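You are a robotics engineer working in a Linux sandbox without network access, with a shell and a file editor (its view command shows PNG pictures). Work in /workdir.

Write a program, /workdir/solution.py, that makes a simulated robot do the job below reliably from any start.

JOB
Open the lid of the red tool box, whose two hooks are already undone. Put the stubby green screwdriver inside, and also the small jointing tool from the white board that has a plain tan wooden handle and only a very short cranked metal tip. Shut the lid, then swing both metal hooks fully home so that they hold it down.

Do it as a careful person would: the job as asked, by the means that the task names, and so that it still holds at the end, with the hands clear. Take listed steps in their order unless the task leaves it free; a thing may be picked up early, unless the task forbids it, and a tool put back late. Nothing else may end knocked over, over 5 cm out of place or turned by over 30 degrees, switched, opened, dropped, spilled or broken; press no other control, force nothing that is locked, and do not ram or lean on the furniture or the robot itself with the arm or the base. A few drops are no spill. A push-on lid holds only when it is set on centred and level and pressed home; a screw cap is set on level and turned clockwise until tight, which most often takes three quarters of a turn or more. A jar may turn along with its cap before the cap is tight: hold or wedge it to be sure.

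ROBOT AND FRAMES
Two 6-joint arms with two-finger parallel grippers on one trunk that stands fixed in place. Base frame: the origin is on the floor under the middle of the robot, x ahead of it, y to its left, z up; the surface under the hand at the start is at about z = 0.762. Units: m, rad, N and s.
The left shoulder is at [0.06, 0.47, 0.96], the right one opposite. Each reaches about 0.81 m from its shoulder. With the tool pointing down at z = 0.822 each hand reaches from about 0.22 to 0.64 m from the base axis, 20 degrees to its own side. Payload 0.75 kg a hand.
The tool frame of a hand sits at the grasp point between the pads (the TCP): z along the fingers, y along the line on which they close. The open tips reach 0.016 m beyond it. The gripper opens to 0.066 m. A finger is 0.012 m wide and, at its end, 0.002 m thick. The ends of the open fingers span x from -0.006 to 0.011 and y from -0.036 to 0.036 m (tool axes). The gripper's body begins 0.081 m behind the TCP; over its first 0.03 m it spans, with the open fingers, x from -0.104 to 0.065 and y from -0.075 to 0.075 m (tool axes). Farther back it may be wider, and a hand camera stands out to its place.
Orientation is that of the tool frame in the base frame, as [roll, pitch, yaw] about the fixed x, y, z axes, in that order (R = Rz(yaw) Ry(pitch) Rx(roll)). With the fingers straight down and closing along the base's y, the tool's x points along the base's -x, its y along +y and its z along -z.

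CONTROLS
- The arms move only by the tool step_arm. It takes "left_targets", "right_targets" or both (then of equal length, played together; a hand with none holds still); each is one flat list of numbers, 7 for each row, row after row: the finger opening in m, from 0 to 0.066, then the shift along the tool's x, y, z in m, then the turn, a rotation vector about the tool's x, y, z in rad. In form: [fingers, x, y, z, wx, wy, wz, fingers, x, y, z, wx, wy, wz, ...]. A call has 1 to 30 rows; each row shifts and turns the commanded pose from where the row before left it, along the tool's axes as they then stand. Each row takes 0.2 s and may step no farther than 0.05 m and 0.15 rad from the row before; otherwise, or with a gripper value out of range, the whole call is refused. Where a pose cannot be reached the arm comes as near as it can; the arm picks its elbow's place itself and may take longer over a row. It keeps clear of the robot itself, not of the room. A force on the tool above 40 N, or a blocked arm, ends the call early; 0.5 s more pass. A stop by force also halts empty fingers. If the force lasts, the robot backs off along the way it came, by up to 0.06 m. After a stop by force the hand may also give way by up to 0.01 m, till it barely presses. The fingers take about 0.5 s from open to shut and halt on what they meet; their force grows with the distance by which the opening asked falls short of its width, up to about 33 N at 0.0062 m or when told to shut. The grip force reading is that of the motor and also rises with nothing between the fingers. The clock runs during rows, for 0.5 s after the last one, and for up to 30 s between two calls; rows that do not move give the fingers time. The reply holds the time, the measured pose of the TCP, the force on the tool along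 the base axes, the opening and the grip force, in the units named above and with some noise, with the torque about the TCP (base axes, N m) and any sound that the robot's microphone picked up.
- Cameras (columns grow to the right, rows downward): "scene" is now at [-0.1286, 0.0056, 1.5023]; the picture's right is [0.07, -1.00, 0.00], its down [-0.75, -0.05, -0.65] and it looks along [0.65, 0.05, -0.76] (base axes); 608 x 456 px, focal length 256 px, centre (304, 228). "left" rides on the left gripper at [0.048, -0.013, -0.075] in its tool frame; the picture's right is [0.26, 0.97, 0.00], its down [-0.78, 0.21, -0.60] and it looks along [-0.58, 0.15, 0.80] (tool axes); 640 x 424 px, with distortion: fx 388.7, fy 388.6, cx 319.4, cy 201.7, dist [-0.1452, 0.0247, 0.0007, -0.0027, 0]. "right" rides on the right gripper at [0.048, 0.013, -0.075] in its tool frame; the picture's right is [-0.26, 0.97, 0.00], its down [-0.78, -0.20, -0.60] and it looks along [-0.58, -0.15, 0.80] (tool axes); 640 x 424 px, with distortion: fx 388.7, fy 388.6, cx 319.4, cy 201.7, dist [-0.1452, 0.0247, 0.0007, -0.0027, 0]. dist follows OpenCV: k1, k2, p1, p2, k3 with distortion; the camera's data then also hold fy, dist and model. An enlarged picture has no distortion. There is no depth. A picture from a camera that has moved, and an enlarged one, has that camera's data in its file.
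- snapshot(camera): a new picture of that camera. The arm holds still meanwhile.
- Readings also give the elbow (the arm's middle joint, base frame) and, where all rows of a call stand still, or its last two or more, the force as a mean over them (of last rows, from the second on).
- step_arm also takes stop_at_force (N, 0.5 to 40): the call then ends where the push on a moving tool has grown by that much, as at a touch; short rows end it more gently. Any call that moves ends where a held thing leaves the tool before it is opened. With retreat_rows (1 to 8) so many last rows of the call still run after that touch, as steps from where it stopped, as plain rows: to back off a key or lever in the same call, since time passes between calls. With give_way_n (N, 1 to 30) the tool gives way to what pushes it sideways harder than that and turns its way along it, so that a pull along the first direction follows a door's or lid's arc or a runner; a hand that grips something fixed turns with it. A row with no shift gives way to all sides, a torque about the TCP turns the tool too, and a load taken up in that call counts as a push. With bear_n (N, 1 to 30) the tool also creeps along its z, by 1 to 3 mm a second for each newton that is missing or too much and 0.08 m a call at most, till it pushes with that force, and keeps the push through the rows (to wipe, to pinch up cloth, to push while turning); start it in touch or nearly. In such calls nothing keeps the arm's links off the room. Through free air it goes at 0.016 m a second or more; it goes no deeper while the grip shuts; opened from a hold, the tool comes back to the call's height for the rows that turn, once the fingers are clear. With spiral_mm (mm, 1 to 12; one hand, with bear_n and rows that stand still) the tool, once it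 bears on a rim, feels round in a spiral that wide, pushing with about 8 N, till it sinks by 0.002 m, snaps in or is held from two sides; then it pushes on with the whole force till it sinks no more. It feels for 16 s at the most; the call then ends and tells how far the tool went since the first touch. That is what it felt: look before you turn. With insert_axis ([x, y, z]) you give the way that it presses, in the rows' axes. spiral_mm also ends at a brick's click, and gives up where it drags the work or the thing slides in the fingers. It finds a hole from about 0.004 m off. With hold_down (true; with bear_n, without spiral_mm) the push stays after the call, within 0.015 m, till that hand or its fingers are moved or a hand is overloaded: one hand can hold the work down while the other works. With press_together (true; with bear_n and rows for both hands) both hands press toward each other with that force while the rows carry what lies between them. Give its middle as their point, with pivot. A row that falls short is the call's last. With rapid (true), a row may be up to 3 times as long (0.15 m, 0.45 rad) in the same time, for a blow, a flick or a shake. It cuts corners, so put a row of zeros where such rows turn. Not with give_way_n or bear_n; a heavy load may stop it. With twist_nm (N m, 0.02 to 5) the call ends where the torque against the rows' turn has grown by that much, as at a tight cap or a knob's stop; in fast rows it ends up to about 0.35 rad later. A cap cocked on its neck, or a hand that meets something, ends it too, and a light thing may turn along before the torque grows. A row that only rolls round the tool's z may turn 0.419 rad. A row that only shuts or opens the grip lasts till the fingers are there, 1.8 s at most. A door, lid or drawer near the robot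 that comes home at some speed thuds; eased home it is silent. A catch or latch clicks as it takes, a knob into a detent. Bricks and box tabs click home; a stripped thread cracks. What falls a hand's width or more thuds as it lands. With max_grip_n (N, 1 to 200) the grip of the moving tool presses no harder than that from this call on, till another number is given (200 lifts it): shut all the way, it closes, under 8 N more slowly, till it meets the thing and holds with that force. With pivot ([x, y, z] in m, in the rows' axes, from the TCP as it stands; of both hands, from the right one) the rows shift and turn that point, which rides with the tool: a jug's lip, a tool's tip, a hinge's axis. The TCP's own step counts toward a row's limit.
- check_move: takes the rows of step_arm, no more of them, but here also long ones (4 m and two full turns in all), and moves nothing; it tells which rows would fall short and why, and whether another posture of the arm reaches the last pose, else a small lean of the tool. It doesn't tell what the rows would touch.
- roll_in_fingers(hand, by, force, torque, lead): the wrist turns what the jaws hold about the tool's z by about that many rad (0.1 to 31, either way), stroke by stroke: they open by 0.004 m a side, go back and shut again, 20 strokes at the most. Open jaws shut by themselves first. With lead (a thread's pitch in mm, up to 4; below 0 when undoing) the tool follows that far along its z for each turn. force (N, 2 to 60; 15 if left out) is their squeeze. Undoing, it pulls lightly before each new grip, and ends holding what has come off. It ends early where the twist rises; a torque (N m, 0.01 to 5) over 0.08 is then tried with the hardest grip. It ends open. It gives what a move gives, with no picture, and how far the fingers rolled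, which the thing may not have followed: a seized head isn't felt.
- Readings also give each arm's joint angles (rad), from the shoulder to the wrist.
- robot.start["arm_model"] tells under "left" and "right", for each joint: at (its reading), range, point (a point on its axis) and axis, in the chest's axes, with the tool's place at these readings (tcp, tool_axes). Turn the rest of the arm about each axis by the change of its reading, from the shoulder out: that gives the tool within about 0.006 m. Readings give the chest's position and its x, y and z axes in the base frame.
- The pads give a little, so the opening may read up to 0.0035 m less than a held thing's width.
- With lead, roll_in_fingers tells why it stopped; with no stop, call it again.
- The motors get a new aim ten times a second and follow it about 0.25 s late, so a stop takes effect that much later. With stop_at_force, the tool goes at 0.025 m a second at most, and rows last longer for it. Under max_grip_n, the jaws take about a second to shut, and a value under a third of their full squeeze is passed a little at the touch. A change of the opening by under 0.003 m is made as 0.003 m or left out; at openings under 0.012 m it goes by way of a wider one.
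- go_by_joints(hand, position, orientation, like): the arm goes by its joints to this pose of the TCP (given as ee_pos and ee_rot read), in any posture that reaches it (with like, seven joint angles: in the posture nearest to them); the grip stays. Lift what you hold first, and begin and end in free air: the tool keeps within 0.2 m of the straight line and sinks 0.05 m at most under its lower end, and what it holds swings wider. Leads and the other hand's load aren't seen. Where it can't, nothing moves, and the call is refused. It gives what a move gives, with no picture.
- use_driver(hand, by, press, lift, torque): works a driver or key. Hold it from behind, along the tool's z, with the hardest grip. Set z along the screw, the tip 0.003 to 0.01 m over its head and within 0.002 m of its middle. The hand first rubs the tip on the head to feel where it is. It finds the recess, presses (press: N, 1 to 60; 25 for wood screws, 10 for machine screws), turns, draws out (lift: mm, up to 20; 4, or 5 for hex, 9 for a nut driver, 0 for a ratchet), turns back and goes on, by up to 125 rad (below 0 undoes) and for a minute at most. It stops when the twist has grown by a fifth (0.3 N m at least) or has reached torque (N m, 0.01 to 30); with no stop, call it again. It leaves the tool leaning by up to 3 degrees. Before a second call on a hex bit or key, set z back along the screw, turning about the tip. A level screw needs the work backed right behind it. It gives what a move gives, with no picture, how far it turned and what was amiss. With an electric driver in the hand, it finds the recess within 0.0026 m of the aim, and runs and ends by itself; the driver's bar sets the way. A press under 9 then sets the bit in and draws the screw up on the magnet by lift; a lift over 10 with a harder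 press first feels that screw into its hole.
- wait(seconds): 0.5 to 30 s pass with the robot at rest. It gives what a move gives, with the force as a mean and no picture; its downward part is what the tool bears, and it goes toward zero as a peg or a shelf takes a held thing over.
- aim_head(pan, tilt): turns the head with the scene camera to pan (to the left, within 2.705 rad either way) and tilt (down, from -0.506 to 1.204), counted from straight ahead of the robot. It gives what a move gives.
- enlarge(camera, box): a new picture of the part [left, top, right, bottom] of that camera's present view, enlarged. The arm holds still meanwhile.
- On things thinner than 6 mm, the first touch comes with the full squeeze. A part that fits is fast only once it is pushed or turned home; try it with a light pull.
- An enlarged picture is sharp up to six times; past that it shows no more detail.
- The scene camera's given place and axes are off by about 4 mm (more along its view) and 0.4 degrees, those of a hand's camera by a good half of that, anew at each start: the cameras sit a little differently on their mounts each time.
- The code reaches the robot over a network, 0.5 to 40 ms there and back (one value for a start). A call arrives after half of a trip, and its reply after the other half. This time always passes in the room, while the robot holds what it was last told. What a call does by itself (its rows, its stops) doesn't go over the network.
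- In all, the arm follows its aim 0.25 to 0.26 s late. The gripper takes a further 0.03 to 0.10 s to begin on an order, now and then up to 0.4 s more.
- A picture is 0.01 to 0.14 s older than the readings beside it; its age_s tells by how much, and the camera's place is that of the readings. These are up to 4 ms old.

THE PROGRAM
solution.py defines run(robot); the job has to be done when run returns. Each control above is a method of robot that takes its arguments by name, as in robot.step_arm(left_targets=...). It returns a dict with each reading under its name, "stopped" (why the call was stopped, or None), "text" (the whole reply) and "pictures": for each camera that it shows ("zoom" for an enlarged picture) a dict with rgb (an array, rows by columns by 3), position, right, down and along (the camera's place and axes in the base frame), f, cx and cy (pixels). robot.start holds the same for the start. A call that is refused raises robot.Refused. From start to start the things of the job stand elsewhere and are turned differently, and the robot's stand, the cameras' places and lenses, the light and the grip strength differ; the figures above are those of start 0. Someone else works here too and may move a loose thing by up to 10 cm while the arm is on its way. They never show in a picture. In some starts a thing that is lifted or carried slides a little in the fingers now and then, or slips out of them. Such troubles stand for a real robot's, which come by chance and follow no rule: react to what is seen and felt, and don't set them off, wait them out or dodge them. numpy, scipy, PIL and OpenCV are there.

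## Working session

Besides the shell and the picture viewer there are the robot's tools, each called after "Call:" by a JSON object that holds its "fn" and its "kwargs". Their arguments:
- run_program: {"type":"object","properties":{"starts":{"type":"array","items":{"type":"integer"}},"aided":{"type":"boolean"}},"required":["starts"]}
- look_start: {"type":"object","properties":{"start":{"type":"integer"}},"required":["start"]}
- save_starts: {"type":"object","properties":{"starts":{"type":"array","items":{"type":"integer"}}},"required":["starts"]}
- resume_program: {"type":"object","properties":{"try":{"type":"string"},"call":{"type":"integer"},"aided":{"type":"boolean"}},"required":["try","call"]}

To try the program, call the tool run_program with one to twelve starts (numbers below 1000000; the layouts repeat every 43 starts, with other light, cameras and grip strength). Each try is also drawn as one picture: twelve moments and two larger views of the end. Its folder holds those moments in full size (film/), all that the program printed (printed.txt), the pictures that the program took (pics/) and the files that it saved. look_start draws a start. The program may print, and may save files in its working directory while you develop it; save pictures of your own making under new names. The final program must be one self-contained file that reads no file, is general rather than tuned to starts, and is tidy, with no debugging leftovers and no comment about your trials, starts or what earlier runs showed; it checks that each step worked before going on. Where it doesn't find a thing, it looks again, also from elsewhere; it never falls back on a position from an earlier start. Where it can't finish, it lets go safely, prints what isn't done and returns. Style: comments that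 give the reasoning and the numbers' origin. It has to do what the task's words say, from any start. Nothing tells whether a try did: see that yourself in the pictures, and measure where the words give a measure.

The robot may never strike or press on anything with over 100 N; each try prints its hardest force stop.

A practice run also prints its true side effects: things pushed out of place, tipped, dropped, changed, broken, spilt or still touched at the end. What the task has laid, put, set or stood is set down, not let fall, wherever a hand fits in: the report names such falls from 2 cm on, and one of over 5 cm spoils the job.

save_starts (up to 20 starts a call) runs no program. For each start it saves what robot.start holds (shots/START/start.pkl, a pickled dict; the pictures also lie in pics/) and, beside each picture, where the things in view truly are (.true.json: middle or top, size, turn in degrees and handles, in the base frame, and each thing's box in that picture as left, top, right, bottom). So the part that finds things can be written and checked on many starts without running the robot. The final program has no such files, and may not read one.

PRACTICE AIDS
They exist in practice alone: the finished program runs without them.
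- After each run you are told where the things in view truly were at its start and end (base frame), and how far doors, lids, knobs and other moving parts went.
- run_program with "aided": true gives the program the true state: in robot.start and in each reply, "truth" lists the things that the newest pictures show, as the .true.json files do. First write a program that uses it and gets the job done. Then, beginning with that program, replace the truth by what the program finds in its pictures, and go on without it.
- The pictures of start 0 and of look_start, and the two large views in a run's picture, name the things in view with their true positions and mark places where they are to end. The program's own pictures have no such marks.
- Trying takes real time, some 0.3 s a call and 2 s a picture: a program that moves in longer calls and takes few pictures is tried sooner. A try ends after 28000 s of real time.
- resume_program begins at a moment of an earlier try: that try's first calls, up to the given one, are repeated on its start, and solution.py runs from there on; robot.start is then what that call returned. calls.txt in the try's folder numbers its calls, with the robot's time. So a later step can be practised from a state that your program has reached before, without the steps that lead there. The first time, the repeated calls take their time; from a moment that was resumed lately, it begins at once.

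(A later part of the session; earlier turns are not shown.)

View /workdir/view/a.png

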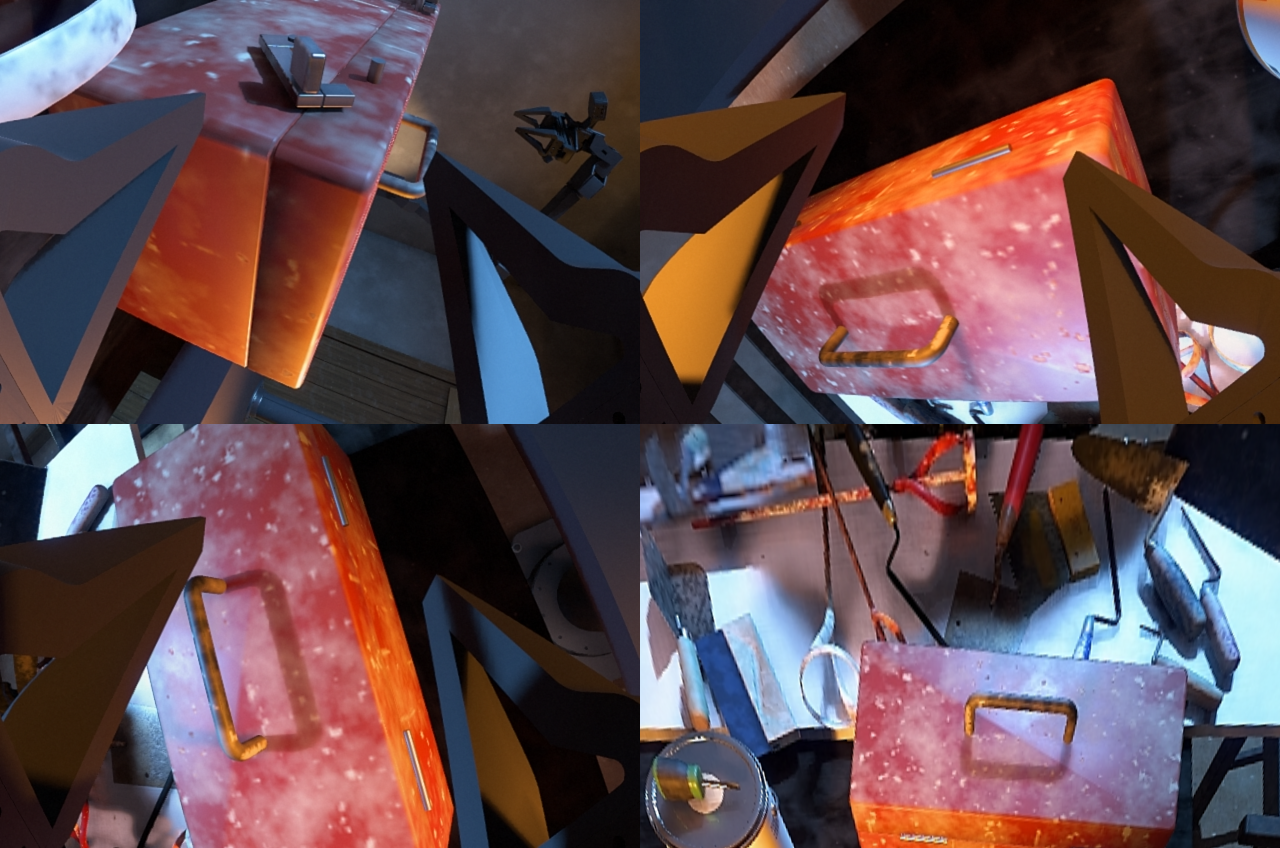

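```bash
cd /workdir && wc -l src/*.py && cat src/a_geom.py
```

```text
   402 src/a_geom.py
   341 src/b_plans.py
   367 src/c_sight.py
   162 src/d_arm.py
   147 src/e_things.py
   687 src/f_job.py
  2106 total
"""Puts the stubby screwdriver and the short jointer into the red tool box and hooks its lid shut.

Things are found by fitting their known shapes to the pictures.  The same fits of the box tell
how far each arm truly is from where its motors say.  Every move is planned against a model of
the arms and of what stands on the bench, since the box leaves them little room and reach.

The job goes in steps: open the lid, stow each tool, shut the lid, push each hook home.  Before
every step the robot looks afresh at how things stand, so one that has failed, a tool that has
slipped or a thing that someone has moved only means that the step is planned and done again.
"""
import copy
import itertools
from collections import namedtuple
from contextlib import suppress
from functools import partial

import cv2
import numpy as np
from scipy.interpolate import interp1d
from scipy.ndimage import maximum_filter1d
from scipy.spatial.transform import Rotation

# ---------------------------------------------------------------- measures (m, rad)
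TABLE = 0.762                      # height of the bench top, as given
# The tool box in its own frame: origin under its middle, x toward the hooks, y along the
# hinge, z up.  Measured on enlarged pictures.
HALF_W, HALF_L = 0.095, 0.2
RIM, LID_TOP, WALL = 0.12, 0.162, 0.003
HINGE = np.array([-0.097, 0, RIM])
LID_OPEN = np.radians(105)         # the lid rests on its stop here
BAR_Z, BAR_HALF, BAR_R = 0.194, 0.06, 0.006            # the lid's handle
HOOK_Y, HOOK_Z = 0.11, 0.092       # the hooks' pivots; a hook stands upright when home
HOOK_UNDONE = np.radians(52)       # an undone hook leans outward this far, unless it is knocked
PIN_Z = 0.139
# A hook's boss, arm, head and thumb tab, as corners in its frame (y points outward).
HOOK_PARTS = np.array([[(2, -7, -7), (8, 16, 10)], [(2, 6, 10), (8, 16, 52)],
                       [(2, -8, 52), (8, 16, 64)], [(8, 8, 44), (26, 16, 64)]]) / 1000
ENDS = -1, 1                       # the box's ends, and the hooks there, go by the sign of their y
TIN_R, TIN_TOP = 0.074, 0.923      # the paint tin
BOARD_TOP = 0.78                   # the white board

# The two tools, each in a frame at the middle of its handle with x toward the tip: the handle's
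# radius and half length, its outline as (x, radius), the line of the metal as (x, y), and the
# pitch and roll at which the tool comes to rest.
Tool = namedtuple("Tool", "name radius half outline metal pitch roll overs")
SCREWDRIVER = Tool("screwdriver", 0.0168, 0.027,
                   ((-0.027, 0.004), (-0.0245, 0.012), (-0.019, 0.0175), (0, 0.017),
                    (0.008, 0.0155), (0.015, 0.0132), (0.022, 0.0135), (0.026, 0.0105)),
                   ((0.027, 0), (0.065, 0)), 0.06, 0, (0,))
JOINTER = Tool("jointer", 0.013, 0.06,
               ((-0.059, 0.002), (-0.058, 0.007), (-0.052, 0.0105), (-0.025, 0.0125), (0.01, 0.013),
                (0.045, 0.0115), (0.056, 0.009), (0.059, 0.003)),
               ((0.0605, 0), (0.0655, -0.056), (0.103, -0.0545)), 0, 0.19, (0, 1))
METAL_R = 0.0028
TOOLS = SCREWDRIVER, JOINTER

# The arm's links, from the lengths between the axes in the robot's arm model.
UPPER, FORE, HAND, CRANK = 0.3058, 0.3, 0.2, 0.1959
OPEN = 0.066
TIP = np.array([0.003, 0, 0.016])  # the middle of the shut finger tips, in the tool frame
X, Y, Z = np.eye(3)
LEFT, RIGHT = -1, 1                # the arms mirror each other, so a side is also a sign
NAME = {LEFT: "left", RIGHT: "right"}


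class Trouble(Exception):
    """A step that can't be finished."""


# ---------------------------------------------------------------- poses: 4x4, also in stacks
def unit(v):
    v = np.asarray(v, float)
    return v / np.linalg.norm(v, axis=-1, keepdims=True)


def shift(p):
    p = np.asarray(p, float)
    T = np.zeros(p.shape[:-1] + (4, 4)) + np.eye(4)
    T[..., :3, 3] = p
    return T


def turn(axis, angle):
    """Rotation about the x, y or z axis (0, 1, 2)."""
    angle = np.asarray(angle, float)
    T = np.zeros(angle.shape + (4, 4)) + np.eye(4)
    i, j = (axis + 1) % 3, (axis + 2) % 3
    T[..., i, i] = T[..., j, j] = np.cos(angle)
    T[..., j, i] = np.sin(angle)
    T[..., i, j] = -np.sin(angle)
    return T


def slide(axis, length):
    return shift(np.asarray(length, float)[..., None] * np.eye(3)[axis])


def nudge(v):
    """Pose from a shift and a rotation vector."""
    T = shift(v[:3])
    T[:3, :3] = Rotation.from_rotvec(v[3:]).as_matrix()
    return T


def twist(T):
    """Shift and rotation vector of a pose."""
    return np.r_[T[:3, 3], Rotation.from_matrix(T[:3, :3]).as_rotvec()]


def inv(T):
    return np.linalg.inv(T)


def place(T, points):
    """Points (n, 3) of a frame, carried by its pose or stack of poses."""
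    return np.asarray(points, float) @ np.swapaxes(T[..., :3, :3], -1, -2) + T[..., None, :3, 3]


def grid(*axes):
    """All combinations of the values, one array for each axis."""
    return [a.ravel() for a in np.meshgrid(*axes, indexing="ij")]


def degrees(first, last, step):
    return np.radians(np.arange(first, last + step / 2, step))


def on_bench(x, y, yaw, z=TABLE):
    return shift(np.stack(np.broadcast_arrays(x, y, z), -1)) @ turn(2, yaw)


def yaw_of(T):
    return np.arctan2(T[..., 1, 0], T[..., 0, 0])


def between(first, last, t):
    """The pose at the fraction t of the straight way from one pose to another."""
    return first @ nudge(t * twist(inv(first) @ last))


def apart(a, b):
    """Distance and angle between two poses."""
    v = twist(inv(a) @ b)
    return np.linalg.norm(v[:3]), np.linalg.norm(v[3:])


def best_first(options):
    return sorted(options, key=lambda option: -option[0])


DOWN = turn(1, np.pi)              # fingers straight down, closing along y
# Points all round the box, 25 mm apart and a little above the bench.
OUTLINE = np.array([(x * HALF_W / 4, y * HALF_L / 8, 0.03) for x in range(-4, 5)
                    for y in range(-8, 9) if abs(x) == 4 or abs(y) == 8])


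def lid_pose(angle):
    """Carries what belongs to the shut lid to this opening angle, in the box frame."""
    return shift(HINGE) @ turn(1, -np.asarray(angle)) @ shift(-HINGE)


def lying(tool, states):
    """Poses of a tool at rest, from (x, y, z, yaw, over): a cranked tip may lie to either side."""
    x, y, z, yaw, over = np.moveaxis(states, -1, 0)
    roll = np.where(over, np.pi - tool.roll, tool.roll)
    return on_bench(x, y, yaw, z) @ turn(1, tool.pitch) @ turn(0, roll)


def hook_pose(end, angle):
    """Frame of the hook at the box's +y or -y end: z along its arm, x out of the face."""
    return shift([HALF_W, end * HOOK_Y, HOOK_Z]) @ turn(0, -end * np.asarray(angle))


# ---------------------------------------------------------------- the arms' kinematics
def shoulder(side):
    return np.array([0.06, -0.47 * side, 0.96])


def links(side, q):
    """Poses of the elbow, the wrist and the tool for joint angles (..., 6)."""
    q = np.moveaxis(np.asarray(q, float), -1, 0)
    elbow = shift(shoulder(side)) @ turn(2, side * q[0]) @ turn(1, q[1] + CRANK) @ slide(2, UPPER)
    wrist = elbow @ turn(1, q[2] - CRANK) @ slide(2, FORE)
    tool = wrist @ turn(2, side * q[3]) @ turn(1, q[4]) @ turn(2, side * q[5]) @ slide(2, HAND)
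    return elbow, wrist, tool


def tool_pose(side, q):
    return links(side, q)[2]


def joints(side, T):
    """Joint angles (elbow up, wrist bent forward) for tool poses, and the reach to spare.

    The reach to spare is in metres; what the joints have left to their limits is counted
    in at 0.12 m a radian.  Below zero a pose is not used: a stretched arm reads its own
    friction as a large force, a straight wrist turns wildly, and within 0.17 m of the
    shoulder's upright axis the hand may meet the arm's own base.
    """
    v = T[..., :3, 3] - HAND * T[..., :3, 2] - shoulder(side)
    far = np.linalg.norm(v, axis=-1)
    d = np.clip(far, 0.05, UPPER + FORE - 1e-6)
    heading = np.arctan2(v[..., 1], v[..., 0])
    lean = (np.arctan2(np.hypot(v[..., 0], v[..., 1]), v[..., 2])
            - np.arccos((UPPER ** 2 + d ** 2 - FORE ** 2) / (2 * UPPER * d)))
    bend = np.arccos((d ** 2 - UPPER ** 2 - FORE ** 2) / (2 * UPPER * FORE))
    M = turn(1, -lean - bend) @ turn(2, -heading) @ T
    q = np.stack([side * heading, lean - CRANK, bend + CRANK,
                  side * np.arctan2(M[..., 1, 2], M[..., 0, 2]),
                  np.arccos(np.clip(M[..., 2, 2], -1, 1)),
                  side * np.arctan2(M[..., 2, 1], -M[..., 2, 0])], -1)
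    room = np.minimum(q - [-1.5, -1.3, -1, -2.3, 0.2, -2.93], [2.3, 1.17, 2.85, 2.3, 2.1, 2.93] - q)
    out = np.linalg.norm(T[..., :2, 3] - shoulder(side)[:2], axis=-1)
    return q, np.min([0.587 - far, out - 0.17, 0.12 * room.min(-1)], 0)


# ---------------------------------------------------------------- keeping clear
def finger_size(z):
    """Thickness and x span of a finger at tool z: a pyramid, as the pictures show it."""
    back = np.minimum(0.016 - z, 0.058)
    return 0.002 + 0.46 * back, -0.003 - 0.32 * back, 0.009 + 0.36 * back


def hand_balls(opening):
    """The gripper as balls (x, y, z, radius), the body's with 4 mm to spare."""
    balls = []
    for z in (0.015, 0.009, 0.001, -0.009, -0.021, -0.035, -0.05, -0.068):
        thick, x0, x1 = finger_size(z)
        r = thick / 2
        balls += [(x, s * (opening / 2 + r), z, r)
                  for x in np.linspace(x0 + 0.8 * r, x1 - 0.8 * r, 3) for s in (-1, 1)]
    balls += [(x, y, -0.097, 0.021)                                   # the rail
              for x in (-0.026, 0, 0.026) for y in np.linspace(-0.064, 0.064, 7)]
    balls += [(0.05, y, -0.08, 0.02) for y in (-0.012, 0.012)]        # the hand camera
    balls += [(x, y, z, 0.022)                                        # the bracket opposite
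              for x, z in ((-0.05, -0.115), (-0.07, -0.115), (-0.092, -0.1))
              for y in (-0.01, 0.01)]
    balls += [(0, 0, z, 0.043) for z in (-0.14, -0.17, -0.2)]         # the wrist
    return np.array(balls)


def arm_balls(side, q, opening, load=None):
    """Centres (..., n, 3) and radii (n) of balls that cover an arm and what it holds."""
    elbow, wrist, tool = links(side, q)
    hand = hand_balls(opening) if load is None else np.r_[hand_balls(opening), load]
    along = np.outer(np.linspace(0, -0.26, 7), Z)
    centres = [place(tool, hand[:, :3]), place(wrist, along), place(elbow, along[:5])]
    return (np.concatenate(centres, -2),
            np.r_[hand[:, 3], [0.047] * 7, 0.068, [0.055] * 4])


def tool_balls(tool, pose):
    """A tool that lies at this pose, as balls."""
    along = np.linspace(-1, 1, 5) * (tool.half - 0.7 * tool.radius)
    balls = [(x, 0, 0, tool.radius) for x in along]
    for a, b in zip(tool.metal, tool.metal[1:]):
        balls += [(x, y, 0, 0.005) for x, y in np.linspace(a, b, 4)]
    balls = np.array(balls)
    return np.c_[place(pose, balls[:, :3]), balls[:, 3]]


def middle_of(tool, pose):
    """The point half way between a tool's two ends."""
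    return tool_balls(tool, pose)[[0, -1], :3].mean(0)


def block(T, low, high, weight=1):
    """A solid cuboid between two corners in the frame T.

    A gap to it counts weight times, for things that the fingers are meant to come close to.
    """
    low, high = np.asarray(low, float), np.asarray(high, float)
    return inv(T @ shift((low + high) / 2)), np.abs(high - low) / 2, weight


def tool_solids(tool, pose):
    """A block round the handle and one round the metal."""
    return [block(pose, (part[:, :3] - part[:, 3:]).min(0), (part[:, :3] + part[:, 3:]).max(0))
            for part in np.split(tool_balls(tool, np.eye(4)), [5])]


def tray(T, z0, z1):
    """Four walls of the box's outline between two heights."""
    w, l = HALF_W, HALF_L
    return ([block(T, (s * w, -l, z0), (s * (w - WALL), l, z1)) for s in (-1, 1)]
            + [block(T, (-w, s * l, z0), (w, s * (l - WALL), z1)) for s in (-1, 1)])


def box_solids(box, angle, handle=True, hooks=True):
    """The box with its lid at this angle; the part to be worked on can be left out."""
    lid = box @ lid_pose(angle)
    if angle < 0.1:
        solids = [block(box, (-HALF_W, -HALF_L, 0), (HALF_W, HALF_L, LID_TOP))]
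    else:
        solids = tray(box, 0, RIM) + tray(lid, RIM, LID_TOP)
        solids.append(block(lid, (-HALF_W, -HALF_L, LID_TOP - WALL), (HALF_W, HALF_L, LID_TOP)))
    if handle:
        solids.append(block(lid, (-BAR_R, -BAR_HALF - BAR_R, LID_TOP),
                            (BAR_R, BAR_HALF + BAR_R, BAR_Z + BAR_R)))
    for end in (-1, 1):
        solids.append(block(lid @ shift([HALF_W, end * HOOK_Y, PIN_Z]),
                            (0, -0.004, -0.004), (0.012, 0.004, 0.004)))
        if hooks:
            solids.append(block(box, (HALF_W, end * 0.095, 0.075),
                                (HALF_W + 0.026, end * 0.175, RIM + 0.025)))
    return solids


def slab(top, weight=1):
    """Everything in front of the robot up to this height."""
    return block(np.eye(4), (0, -2, 0), (2, 2, top), weight)


def tin_solids(tin, weight=1):
    """The tin as an eight-sided pillar, a little wider for the ears of its bail."""
    half = (TIN_R + 0.004) * np.array([1, np.tan(np.pi / 8), 0])
    return [block(shift([*tin, 0]) @ turn(2, a), -half, half + TIN_TOP * Z, weight)
            for a in degrees(0, 135, 45)]


# The robot's own deck and the mast of its head.
BODY = [block(np.eye(4), (-1, -0.6, 0), (0.185, 0.6, 0.84)),
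        block(np.eye(4), (-1, -0.25, 0), (0, 0.25, 2))]


def arm_solids(side, q):
    """An arm as an obstacle for the other one."""
    elbow, wrist, tool = links(side, q)
    return [block(tool, (-0.025, -0.05, -0.08), (0.03, 0.05, 0.016)),
            block(tool, (-0.115, -0.085, -0.135), (0.075, 0.085, -0.06)),
            block(tool, (-0.045, -0.045, -0.24), (0.045, 0.045, -0.12)),
            block(wrist, (-0.05, -0.05, -FORE), (0.05, 0.05, 0.04)),
            block(elbow, (-0.06, -0.06, -UPPER), (0.06, 0.06, 0.06))]


def clearance(centres, radii, solids):
    """The narrowest gap between each set of balls and the solids; below zero they meet."""
    gap = np.full(centres.shape[:-2], 1.0)
    flat = centres.reshape(-1, 3).T
    for into, half, weight in solids:
        d = np.abs(into[:3, :3] @ flat + into[:3, 3:]) - half[:, None]
        away = np.sqrt((np.maximum(d, 0) ** 2).sum(0)) + np.minimum(d.max(0), 0)
        gap = np.minimum(gap, weight * (away.reshape(centres.shape[:-1]) - radii).min(-1))
    return gap


Plan = namedtuple("Plan", "merit side opening path")


def merits(side, paths, openings, scenes):
    """As in best_plans, but for every path, and falling steeply where the gap closes."""
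    q, spare = joints(side, paths)
    gap = np.min([clearance(*arm_balls(side, q[:, step], openings[step]), scenes[step])
                  for step in range(len(scenes))], 0)
    spare = spare.min(1) - np.maximum(np.abs(np.diff(q, axis=1)).max((1, 2)) - 1, 0)
    return (np.minimum(np.minimum(gap, 0.012), 3 * gap - 0.006)
            + np.minimum(np.minimum(spare, 0.03) / 3, spare))


def best_plans(paths, cost, openings, scenes, sides=(LEFT, RIGHT), load=None, count=1):
    """The best of many tool paths (n, steps, 4, 4), for any of the arms named.

    openings and scenes hold the finger opening and the solids for each step.  A path's merit
    is in metres: its narrowest gap, counted up to 12 mm, and a third of its reach to spare,
    counted up to 30 mm, less its cost.  Paths are checked in the order of the merit that they
    could have at best, so most never need it.
    """
    plans = []
    for side in sides:
        q, spare = joints(side, paths)
        spare = spare.min(1)
        smooth = np.abs(np.diff(q, axis=1)).max((1, 2), initial=0) < 1.0
        base = np.minimum(np.minimum(spare, 0.03) / 3, spare) - cost
        order = np.argsort(-base)
        order = order[(smooth & (spare > -0.01))[order]]
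        for first in range(0, len(order), 100):
            bar = plans[-1].merit if len(plans) == count else -1
            batch = order[first:first + 100]
            gap = np.full(len(batch), 0.012)
            if base[batch[0]] + gap[0] <= bar:
                break
            for step in range(len(scenes)):
                balls = arm_balls(side, q[batch, step], openings[step], load)
                gap = np.minimum(gap, clearance(*balls, scenes[step]))
                alive = (gap > 0.001) & (gap + base[batch] > bar)
                batch, gap = batch[alive], gap[alive]
            plans += [Plan(g + base[i], side, openings[0], paths[i]) for i, g in zip(batch, gap)]
            plans = sorted(plans, key=lambda plan: -plan.merit)[:count]
    return plans


def best_plan(*args, **named):
    return next(iter(best_plans(*args, **named)), None)


def merit(plan):
    return plan.merit if plan else -1


def chain(*parts):
    """Joins poses (n, 4, 4) and paths (n, steps, 4, 4) into paths."""
    return np.concatenate([p if p.ndim == 4 else p[:, None] for p in parts], 1)
```

```bash
cd /workdir && cat src/b_plans.py
```

```text
# ---------------------------------------------------------------- ways to do each step
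# Each planner lays out a family of hand paths and lets best_plan choose.  The small costs
# prefer upright, central holds where reach and clearance leave the choice.
FLIPS = (0, np.pi)
BAR_OPENING = 0.04                 # leaves 14 mm on either side of the handle's bar
RELAY = np.radians(27)             # lid angle at which a finger fits well under its edge


def plan_handle(box, room, first, last, sides):
    """Hold the lid's handle while the lid goes from one angle to another.

    The round bar rolls between the pads, so the hand need not turn as far as the lid does.
    The path: standing off, the swing, standing off.
    """
    lean, pitch0, pitch1, flip, along = grid(degrees(-50, 50, 10), degrees(-40, 40, 10),
                                             degrees(-30, 50, 10), FLIPS, (-0.025, 0, 0.025))
    along = along * (1 + 0.5 * (along * lean < -0.005))    # tips that lean inward miss the posts
    t = np.linspace(0, 1, 3 + int(abs(last - first) / 0.3))
    angles = first + t * (last - first)
    pitch = pitch0[:, None] + t * (pitch1 - pitch0)[:, None]
    swing = (box @ lid_pose(angles) @ shift(BAR_Z * Z) @ slide(1, along)[:, None] @ turn(1, pitch)
             @ (turn(0, lean) @ DOWN @ turn(2, flip + np.pi / 2) @ slide(2, 0.002))[:, None])
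    off = slide(2, -0.07)
    cost = 0.002 * np.abs(pitch1 - pitch0) + 0.002 * (pitch0 ** 2 + pitch1 ** 2 + lean ** 2)
    openings = [BAR_OPENING] * 2 + [2 * BAR_R] * (len(t) - 2) + [BAR_OPENING] * 2
    scenes = [room + box_solids(box, a, handle=False) for a in np.r_[first, angles, last]]
    # An open finger that meets both a post and the lid jams between them.
    for step, angle in (1, first), (-2, last):
        scenes[step] += [block(box @ lid_pose(angle), (-0.01, end * (BAR_HALF - 0.013), LID_TOP),
                               (0.01, end * (BAR_HALF + 0.01), BAR_Z + 0.01), 4) for end in ENDS]
    return best_plan(chain(swing[:, 0] @ off, swing, swing[:, -1] @ off),
                     cost + 0.02 * np.abs(along), openings, scenes, sides)


def plan_fork(box, room, holder, side):
    """Carry the lid between RELAY and wide open with the open fingers astride its front wall.

    holder is the other arm, which has the lid's handle at the lower end of this swing.
    The path: standing off, the swing upward, standing off.  The swing's second pose is 12 mm
    higher than its first, where the lower finger just bears the lid.
    """
    lean, lag0, lag1, flip, along, deeper = grid(
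        degrees(-50, 50, 10), degrees(-10, 30, 10), degrees(10, 50, 10), FLIPS,
        (-0.165, -0.14, -0.075, -0.04, 0, 0.04, 0.075, 0.14, 0.165), (0, 0.012, 0.024))
    t = np.r_[0, 0.045, np.linspace(0, 1, 7)[1:]]
    angles = RELAY + t * (LID_OPEN - RELAY)
    # A pad that slips under the lid's weight drags the light box along, so the hand turns with
    # the lid until that is nearly upright, and lags behind only from there.
    late = np.maximum(1.5 * t - 0.5, 0)
    lag = lag0[:, None] + late * (lag1 - lag0)[:, None]
    astride = (shift([HALF_W, 0, (RIM + LID_TOP) / 2]) @ slide(0, -np.outer(deeper, late))
               @ slide(1, along)[:, None] @ turn(1, lag + np.pi / 2)
               @ (turn(0, lean) @ DOWN @ turn(2, flip + np.pi / 2) @ slide(2, 0.02))[:, None])
    # Past upright the lid rests on the outer finger, which has to reach 15 mm over its edge.
    tips = place(astride[:, -1], [TIP + Y * OPEN / 2, TIP - Y * OPEN / 2]) - HINGE
    overlap = (np.hypot(HALF_W - HINGE[0], LID_TOP - RIM)
               - np.hypot(tips[..., 0], tips[..., 2]).max(1))
    cost = 0.002 * (lag0 ** 2 + lag1 ** 2 + lean ** 2) + 2 * np.maximum(0.015 - overlap, 0)
    swing = lid_pose(angles) @ astride
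    # The fingers come and go square to the hinge, lest one catch on the lid's end wall.
    off = shift(-0.065 * unit(swing[..., :3, 2] * [1, 0, 1])) @ swing
    scenes = [room + box_solids(box, a) for a in np.r_[RELAY, angles, LID_OPEN]]
    scenes[:3] = [solids + holder for solids in scenes[:3]]
    return best_plan(box @ chain(off[:, 0], swing, off[:, -1]), cost, [OPEN] * 10, scenes, [side])


def plan_lid(box, room):
    """Plans for the handle and, where one hand can't follow it all the way, for the fork."""
    alone = plan_handle(box, room, 0, LID_OPEN, (LEFT, RIGHT))
    options = [(merit(alone), alone, None)]
    for side in (LEFT, RIGHT) if merit(alone) < 0.01 else ():
        handle = plan_handle(box, room, 0, RELAY, [side])
        if handle:
            holder = arm_solids(side, joints(side, handle.path[-2])[0])
            fork = plan_fork(box, room, holder, -side)
            options.append((min(merit(handle), merit(fork)), handle, fork))
    return max(options, key=lambda option: option[0])


def plan_hook(box, room, end, undone=HOOK_UNDONE, seed=0):
    """Push a hook's tab along its arc with one finger tip, from the angle undone to home.

    The path: standing off, a finger's width outside the tab, the arc.  The solid tab is kept
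    12 mm ahead of the tip throughout, so that no other part of the hand meets it much sooner.
    Behind the box there is too little room and reach for a grid, so a random search finds the
    hand's lean, tilt and roll and the tip's place on the tab, at both ends of the arc.
    """
    t = np.linspace(0, 1, 5)
    angles = (1 - t) * (undone + 0.25)
    hooks = box @ hook_pose(end, angles)
    parts = HOOK_PARTS * [1, end, 1]
    # A finger that came down on the hook would swing it farther open, so it gives it a wide berth.
    berth = np.outer(t == 0, [0, 0.007 * end, 0.007])
    fixed = room + box_solids(box, 0, hooks=False)
    scenes = [fixed + [block(box @ hook_pose(end, undone), *part) for part in parts]] * 2
    scenes += [fixed + [block(box @ hook_pose(end, a - 0.23), *parts[3], 1.5)] for a in angles[1:]]

    def lay_out(states, finger):
        lean, tilt, roll, proud, radius = (np.c_[1 - t, t] @ states).transpose(2, 0, 1)
        hand = turn(2, yaw_of(box)) @ turn(0, -end * lean) @ turn(1, tilt) @ DOWN @ turn(2, roll)
        tips = hooks @ shift(np.stack([proud, 0 * proud + parts[3, 1, 1], radius], -1) + berth)
        arc = shift(tips[..., :3, 3]) @ hand @ shift(-TIP - finger * Y * OPEN / 2)
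        # The tip pushes best with its end or its flat pad, so either should face along the arc.
        ahead = (-end * hooks[:, :3, 1:2] * hand[..., :3, :3]).sum(-2)
        facing = np.hypot(np.maximum(ahead[..., 2], 0), np.maximum(-finger * ahead[..., 1], 0))
        cost = (0.01 * (1 - facing) + 80 * (proud - 0.018) ** 2 + 80 * (radius - 0.053) ** 2
                + 0.0005 * lean ** 2).max(1) + 0.003 * np.ptp(states, axis=1).sum(1)
        return chain(arc[:, 0] @ slide(2, -0.06), arc), cost

    random, plans = np.random.default_rng(seed), []
    for side, finger in itertools.product(NAME, (-1, 1)):
        states = random.uniform([-0.5, -0.3, -np.pi, 0.018, 0.053], [1.5, 0.8, np.pi, 0.022, 0.056],
                                (1000, 1, 5)).repeat(2, 1)
        for spread in np.geomspace(1, 0.05, 8):
            paths, cost = lay_out(states, finger)
            worth = merits(side, paths, [OPEN] * 6, scenes) - cost
            best = np.argsort(-worth)[:12]
            if worth[best[0]] < -0.02 - 0.1 * spread:
                break
            steps = random.normal(size=(12, 15, 1, 5)) + 0.5 * random.normal(size=(12, 15, 2, 5))
            steps[:, 0] = 0
            steps *= [0.2, 0.1, 0.25, 0.002, 0.002]
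            states = np.concatenate(states[best, None] + spread * steps)
        plans.append(Plan(worth[best[0]], side, OPEN, paths[best[0]]))
    return max(plans, key=merit)


def plan_picks(tool, pose, room, site=0):
    """Ways to take a lying tool by its handle, the best one for each lean of each hand.

    The finger tips go a few millimetres past the handle's axis, if possible at the site wished
    (-1 to 1 along the handle).  They open 11 mm a side: enough for the aim's error, and narrow
    enough for tools that lie beside.  Close to a wall they open less, so that the hand can lean
    away from it without one finger digging into the ground.
    The path: standing off with the camera on the tool, above it, at it, lifted.
    """
    pose = on_bench(*pose[:2, 3], yaw_of(pose), pose[2, 3])
    under = block(pose, (-0.07, -0.07, -0.2), (0.07, 0.07, -tool.radius), 3)
    plans = []
    for gap, rolls, dips in ((0.011, degrees(-14, 14, 7), tool.radius - np.array([0.005, 0.008])),
                             (0.006, degrees(-32, 32, 8), [0.004])):
        skew, roll, along, dip = grid(degrees(-20, 20, 10), rolls,
                                      np.array([-0.5, -0.2, 0, 0.2, 0.5]) * tool.half, dips)
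        for side, pitch, flip in itertools.product(NAME, degrees(-60, 60, 10), FLIPS):
            hold = (pose @ slide(0, along) @ turn(2, skew) @ turn(0, roll) @ slide(2, -dip)
                    @ turn(1, pitch) @ DOWN @ turn(2, flip) @ shift(-TIP))
            over = slide(2, 0.04) @ hold
            cost = (0.004 * pitch ** 2 + 0.015 * roll ** 2 + 0.03 * skew ** 2 + max(dips) - dip
                    + 0.1 * np.abs(along - site * tool.half) * (1 + 2 * abs(site)) + (0.011 - gap))
            paths = chain(over @ shift([0.02, 0, -0.05]), over, hold, slide(2, 0.07) @ hold)
            plans += best_plans(paths, cost, [2 * (tool.radius + gap)] * 4, [room + [under]] * 4,
                                [side])
        if max(map(merit, plans), default=-1) > 0.005:
            break
    return sorted(plans, key=merit, reverse=True)


def grasp_of(pose, hand):
    """The hand's pose in the tool's frame, once the closing pads have squared the tool up."""
    held = inv(pose) @ hand
    skew = np.arctan(-held[0, 1] / held[1, 1])
    along = place(held, [TIP])[0, 0]
    return slide(0, along) @ turn(2, -skew) @ slide(0, -along) @ held


def plan_put(tool, grasp, box, room, side):
    """Lay a tool on the floor of the open box; grasp is the hand's pose in the tool's frame.

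    The path runs from the floor up to above the rim.
    """
    # Where the hand can't lean as it did at the pick, the tool is set down on one end, with
    # its middle at most 2 cm higher than it will lie.
    slants = np.array([0, -0.5, 0.5, -1, 1]) * 0.024 / (tool.half + 0.016)
    x, y, yaw, slant, roll, aslant = grid(
        np.linspace(-0.04, 0.04, 5), np.linspace(-0.14, 0.14, 11), degrees(0, 345, 15),
        slants, degrees(-12, 12, 12), (0, 0.6))
    rest = lying(tool, np.array([0, 0, 0, 0, grasp[2, 2] > 0]))
    closing = (rest @ grasp)[:3, 1]        # roll counts from where this line is level
    laid = turn(2, yaw) @ turn(1, slant) @ turn(0, roll - np.arctan(closing[2] / closing[1])) @ rest
    balls = tool_balls(tool, np.eye(4))
    height = WALL + 0.002 - (place(laid, balls[:, :3])[..., 2] - balls[:, 3]).min(1)
    down = box @ shift(np.c_[x, y, height]) @ laid @ grasp
    way = Z - aslant[:, None] * down[:, :3, 2] * [1, 1, 0]
    cost = 0.3 * (height - WALL - 0.002 - tool.radius) + 0.01 * (slant ** 2 + roll ** 2)
    solids = [slab(TABLE, 3)] + room + box_solids(box, LID_OPEN)
    return best_plan(chain(*(shift(up * way) @ down for up in (0, 0.05, 0.1, 0.15))),
                     cost + 0.002 * aslant + 0.005 * np.abs(y), [2 * tool.radius + 0.018] * 4,
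                     [solids] * 4, [side], tool_balls(tool, inv(grasp)))


def plan_stow(tool, pose, box, room, site=0, enough=0.012):
    """The merit of the best pick that also lets the hand lay the tool in the box, and that pick.

    What a pick would lack even with no box there is not counted against the box's place.
    """
    excused = 0.012 - min(max(map(merit, plan_picks(tool, pose, room, site)), default=0), 0.012)
    best, failed = (-1, None), []
    for pick in plan_picks(tool, pose, room + box_solids(box, LID_OPEN), site):
        if best[0] >= min(pick.merit + excused, enough):
            break
        if any(pick.side == other.side and apart(pick.path[2], other.path[2])[1] < 0.4
               for other in failed):
            continue
        put = plan_put(tool, grasp_of(pose, pick.path[2]), box, room, pick.side)
        if put:
            best = max(best, (min(pick.merit + excused, put.merit), pick), key=lambda b: b[0])
        else:
            failed.append(pick)
    return best


def plan_slide(first, last, room):
    """Slide the open box from one pose to another, with a hand pinching each of its end walls.

    Returns a plan for each end, or None.  The path: standing off, the way, standing off.
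    """
    t = np.linspace(0, 1, 5)
    boxes = np.array([between(first, last, share) for share in t])
    gaps = clearance(place(boxes, OUTLINE), 0, room)
    if gaps.min() < min(gaps[0] - 0.001, 0.01):
        return [None]
    scenes = [room + box_solids(box, LID_OPEN) for box in (first, *boxes, last)]
    across, pitch, lean0, lean1, depth, flip = grid(
        np.linspace(-0.06, 0.06, 7), degrees(-35, 35, 7), *[degrees(-28, 28, 7)] * 2,
        (0.012, 0.02), FLIPS)
    lean = lean0[:, None] + t * (lean1 - lean0)[:, None]
    cost = (0.002 * pitch ** 2 + 0.01 * (lean0 ** 2 + lean1 ** 2) + 0.02 * np.abs(across)
            + 0.3 * (0.02 - depth))
    half = slide(2, -depth / 2)            # a leaning pinch centres half way down to the tips
    pinch = ((slide(0, across) @ half)[:, None] @ turn(0, lean)
             @ (half @ turn(1, pitch) @ DOWN @ turn(2, flip) @ shift(-TIP))[:, None])
    plans = []
    for end in ENDS:
        way = boxes @ shift([0, end * (HALF_L - WALL / 2), RIM]) @ pinch
        off = way @ slide(2, -0.06)
        plans.append(best_plan(chain(off[:, 0], way, off[:, -1]), cost, [BAR_OPENING] * 7, scenes,
                               [LEFT if end * first[1, 1] > 0 else RIGHT]))
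    return plans


def plan_view(target, distance, wish, side, mount, near, solids):
    """Put a hand's camera so that it sees the target, if possible along the direction wished.

    mount is the camera's pose on the hand; near are joint angles not to stray far from.
    """
    heading, tilt, roll, farther = grid(degrees(0, 340, 20), degrees(5, 65, 10),
                                        degrees(0, 340, 20), (1, 1.25))
    camera = (shift(target) @ turn(2, heading) @ turn(1, np.pi - tilt) @ turn(2, roll)
              @ slide(2, -distance * farther))
    sight = camera[:, :3, 2]
    hand = camera @ turn(0, 0.15) @ inv(mount)     # low in the picture the fingers are wider apart
    cost = (0.05 * (1 - sight @ unit(wish)) + 0.01 * (farther - 1)
            + 0.001 * ((joints(side, hand)[0] - near) ** 2).sum(1))
    cost += hidden(np.asarray(target) + 0.02 * Z, camera[:, :3, 3], solids) * 0.05
    padded = [(into, half + 0.015, weight) for into, half, weight in solids]
    return best_plan(hand[:, None], cost, [OPEN], [padded], [side])


def explore(start, goal, free):
    """Yields the corners of winding ways between two postures; free tells which legs are clear.

    A tree of short legs grows at random from each end, until a straight leg joins the two.
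    Corners that prove needless are left out.
    """
    def legs(first, last, steps):
        return np.linspace(first, last, steps, axis=-2)

    random, trees = np.random.default_rng(0), ([[start]], [[goal]])
    for _ in range(60):
        for tree in trees:
            tips = np.array([branch[-1] for branch in tree])
            aims = random.normal(tree[0][0], 0.8, (80, 6))
            nearest = np.linalg.norm(aims[:, None] - tips, axis=2).argmin(1)
            grown = tips[nearest] + random.uniform(0.1, 0.4, (80, 1)) * unit(aims - tips[nearest])
            clear = free(legs(tips[nearest], grown, 6))
            tree += [tree[i] + [q] for i, q in zip(nearest[clear], grown[clear])]
        for _ in range(20):
            there, back = (tree[random.integers(len(tree) // 2, len(tree))] for tree in trees)
            if free(legs(there[-1], back[-1], 12)) and free(legs(there[-1], back[-1], 80)):
                corners, kept = there + back[::-1], [0]
                while kept[-1] < len(corners) - 1:
                    clear = free(legs(corners[kept[-1]], corners, 80))
                    kept.append(max([kept[-1] + 1, *np.flatnonzero(clear)]))
                yield np.array(corners)[kept]


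def plan_travels(side, start, goal, opening, solids, load=None):
    """Yields the joint angles along free ways between two postures, the short ones first.

    The straight way competes with detours over two corners: above its ends, or at random and
    mostly upward.  A way keeps 25 mm clear, or else 10 mm, and less near an end that is itself
    closer to something.  A load is carried low and not beyond its way's ends, where the bench
    may end too.
    """
    def tips(q):
        return tool_pose(side, q)[..., :3, 3]

    def spare(q):
        same, reach = joints(side, tool_pose(side, q))
        return np.where(np.abs(same - q).max(-1) < 1e-4, reach, -1).min(-1)

    def gaps(q):
        """The arm's narrowest gap, then the gap from each ball of its load to each solid."""
        found = [clearance(*arm_balls(side, q, opening), solids)[..., None]]
        if load is not None:
            centres = place(tool_pose(side, q), load[:, :3])[..., None, :]
            found += [clearance(centres, load[:, 3:], [solid]) for solid in solids]
        return np.concatenate(found, -1)

    def free(ways, margin):
        far = np.linalg.norm(tips(ways)[..., None, :] - ends, axis=-1, keepdims=True)
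        wanted = np.minimum((at_ends - 0.002 + 6 * margin * far).min(-2), margin)
        return (gaps(ways) > wanted).all((-2, -1)) & (spare(ways) > least)

    ends, at_ends = tips([start, goal]), gaps([start, goal])
    least = min(spare([start, goal]), 0) - 0.005
    random, count = np.random.default_rng(0), 2000
    shares = np.c_[random.choice([0, 0.3], count), random.choice([0.7, 1], count)][..., None]
    detours = random.normal([0, -0.5, 0.1, 0, 0, 0], [0.4, 0.4, 0.5, 0.5, 0.4, 0.3], (count, 2, 6))
    detours *= np.linspace(0, 1, count)[:, None, None]
    heights = np.array(grid(*[np.linspace(0, 0.25, 6)] * 2)).T
    corners = np.r_[start + shares * (goal - start) + detours,
                    joints(side, slide(2, heights) @ tool_pose(side, [start, goal]))[0]]
    usable = spare(corners) > 0
    usable[0] = True
    corners = np.array([[start, *pair, goal] for pair in corners[usable]])
    ways = interp1d(range(4), corners, axis=1)(np.linspace(0, 3, 145))
    coarse = ways[:, ::8]
    track = tips(coarse)
    cost = (np.linalg.norm(np.diff(track, axis=1), axis=2).sum(1)
            + 0.2 * np.linalg.norm(np.diff(corners, axis=1), axis=2).sum(1))
    if load is not None:
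        cost += np.abs(track - np.clip(track, ends.min(0), ends.max(0))).max(1) @ [3, 20, 3]
    batches = np.array_split(np.argsort(cost), 1 + len(cost) // 20)
    for margin, batch in itertools.product((0.025, 0.01), batches):
        yield from (way for way in ways[batch[free(coarse[batch], margin)]] if free(way, margin))
    for margin in (0.01, 0.005):
        for corners in explore(start, goal, partial(free, margin=margin)):
            yield interp1d(np.linspace(0, 1, len(corners)), corners, axis=0)(np.linspace(0, 1, 145))
```

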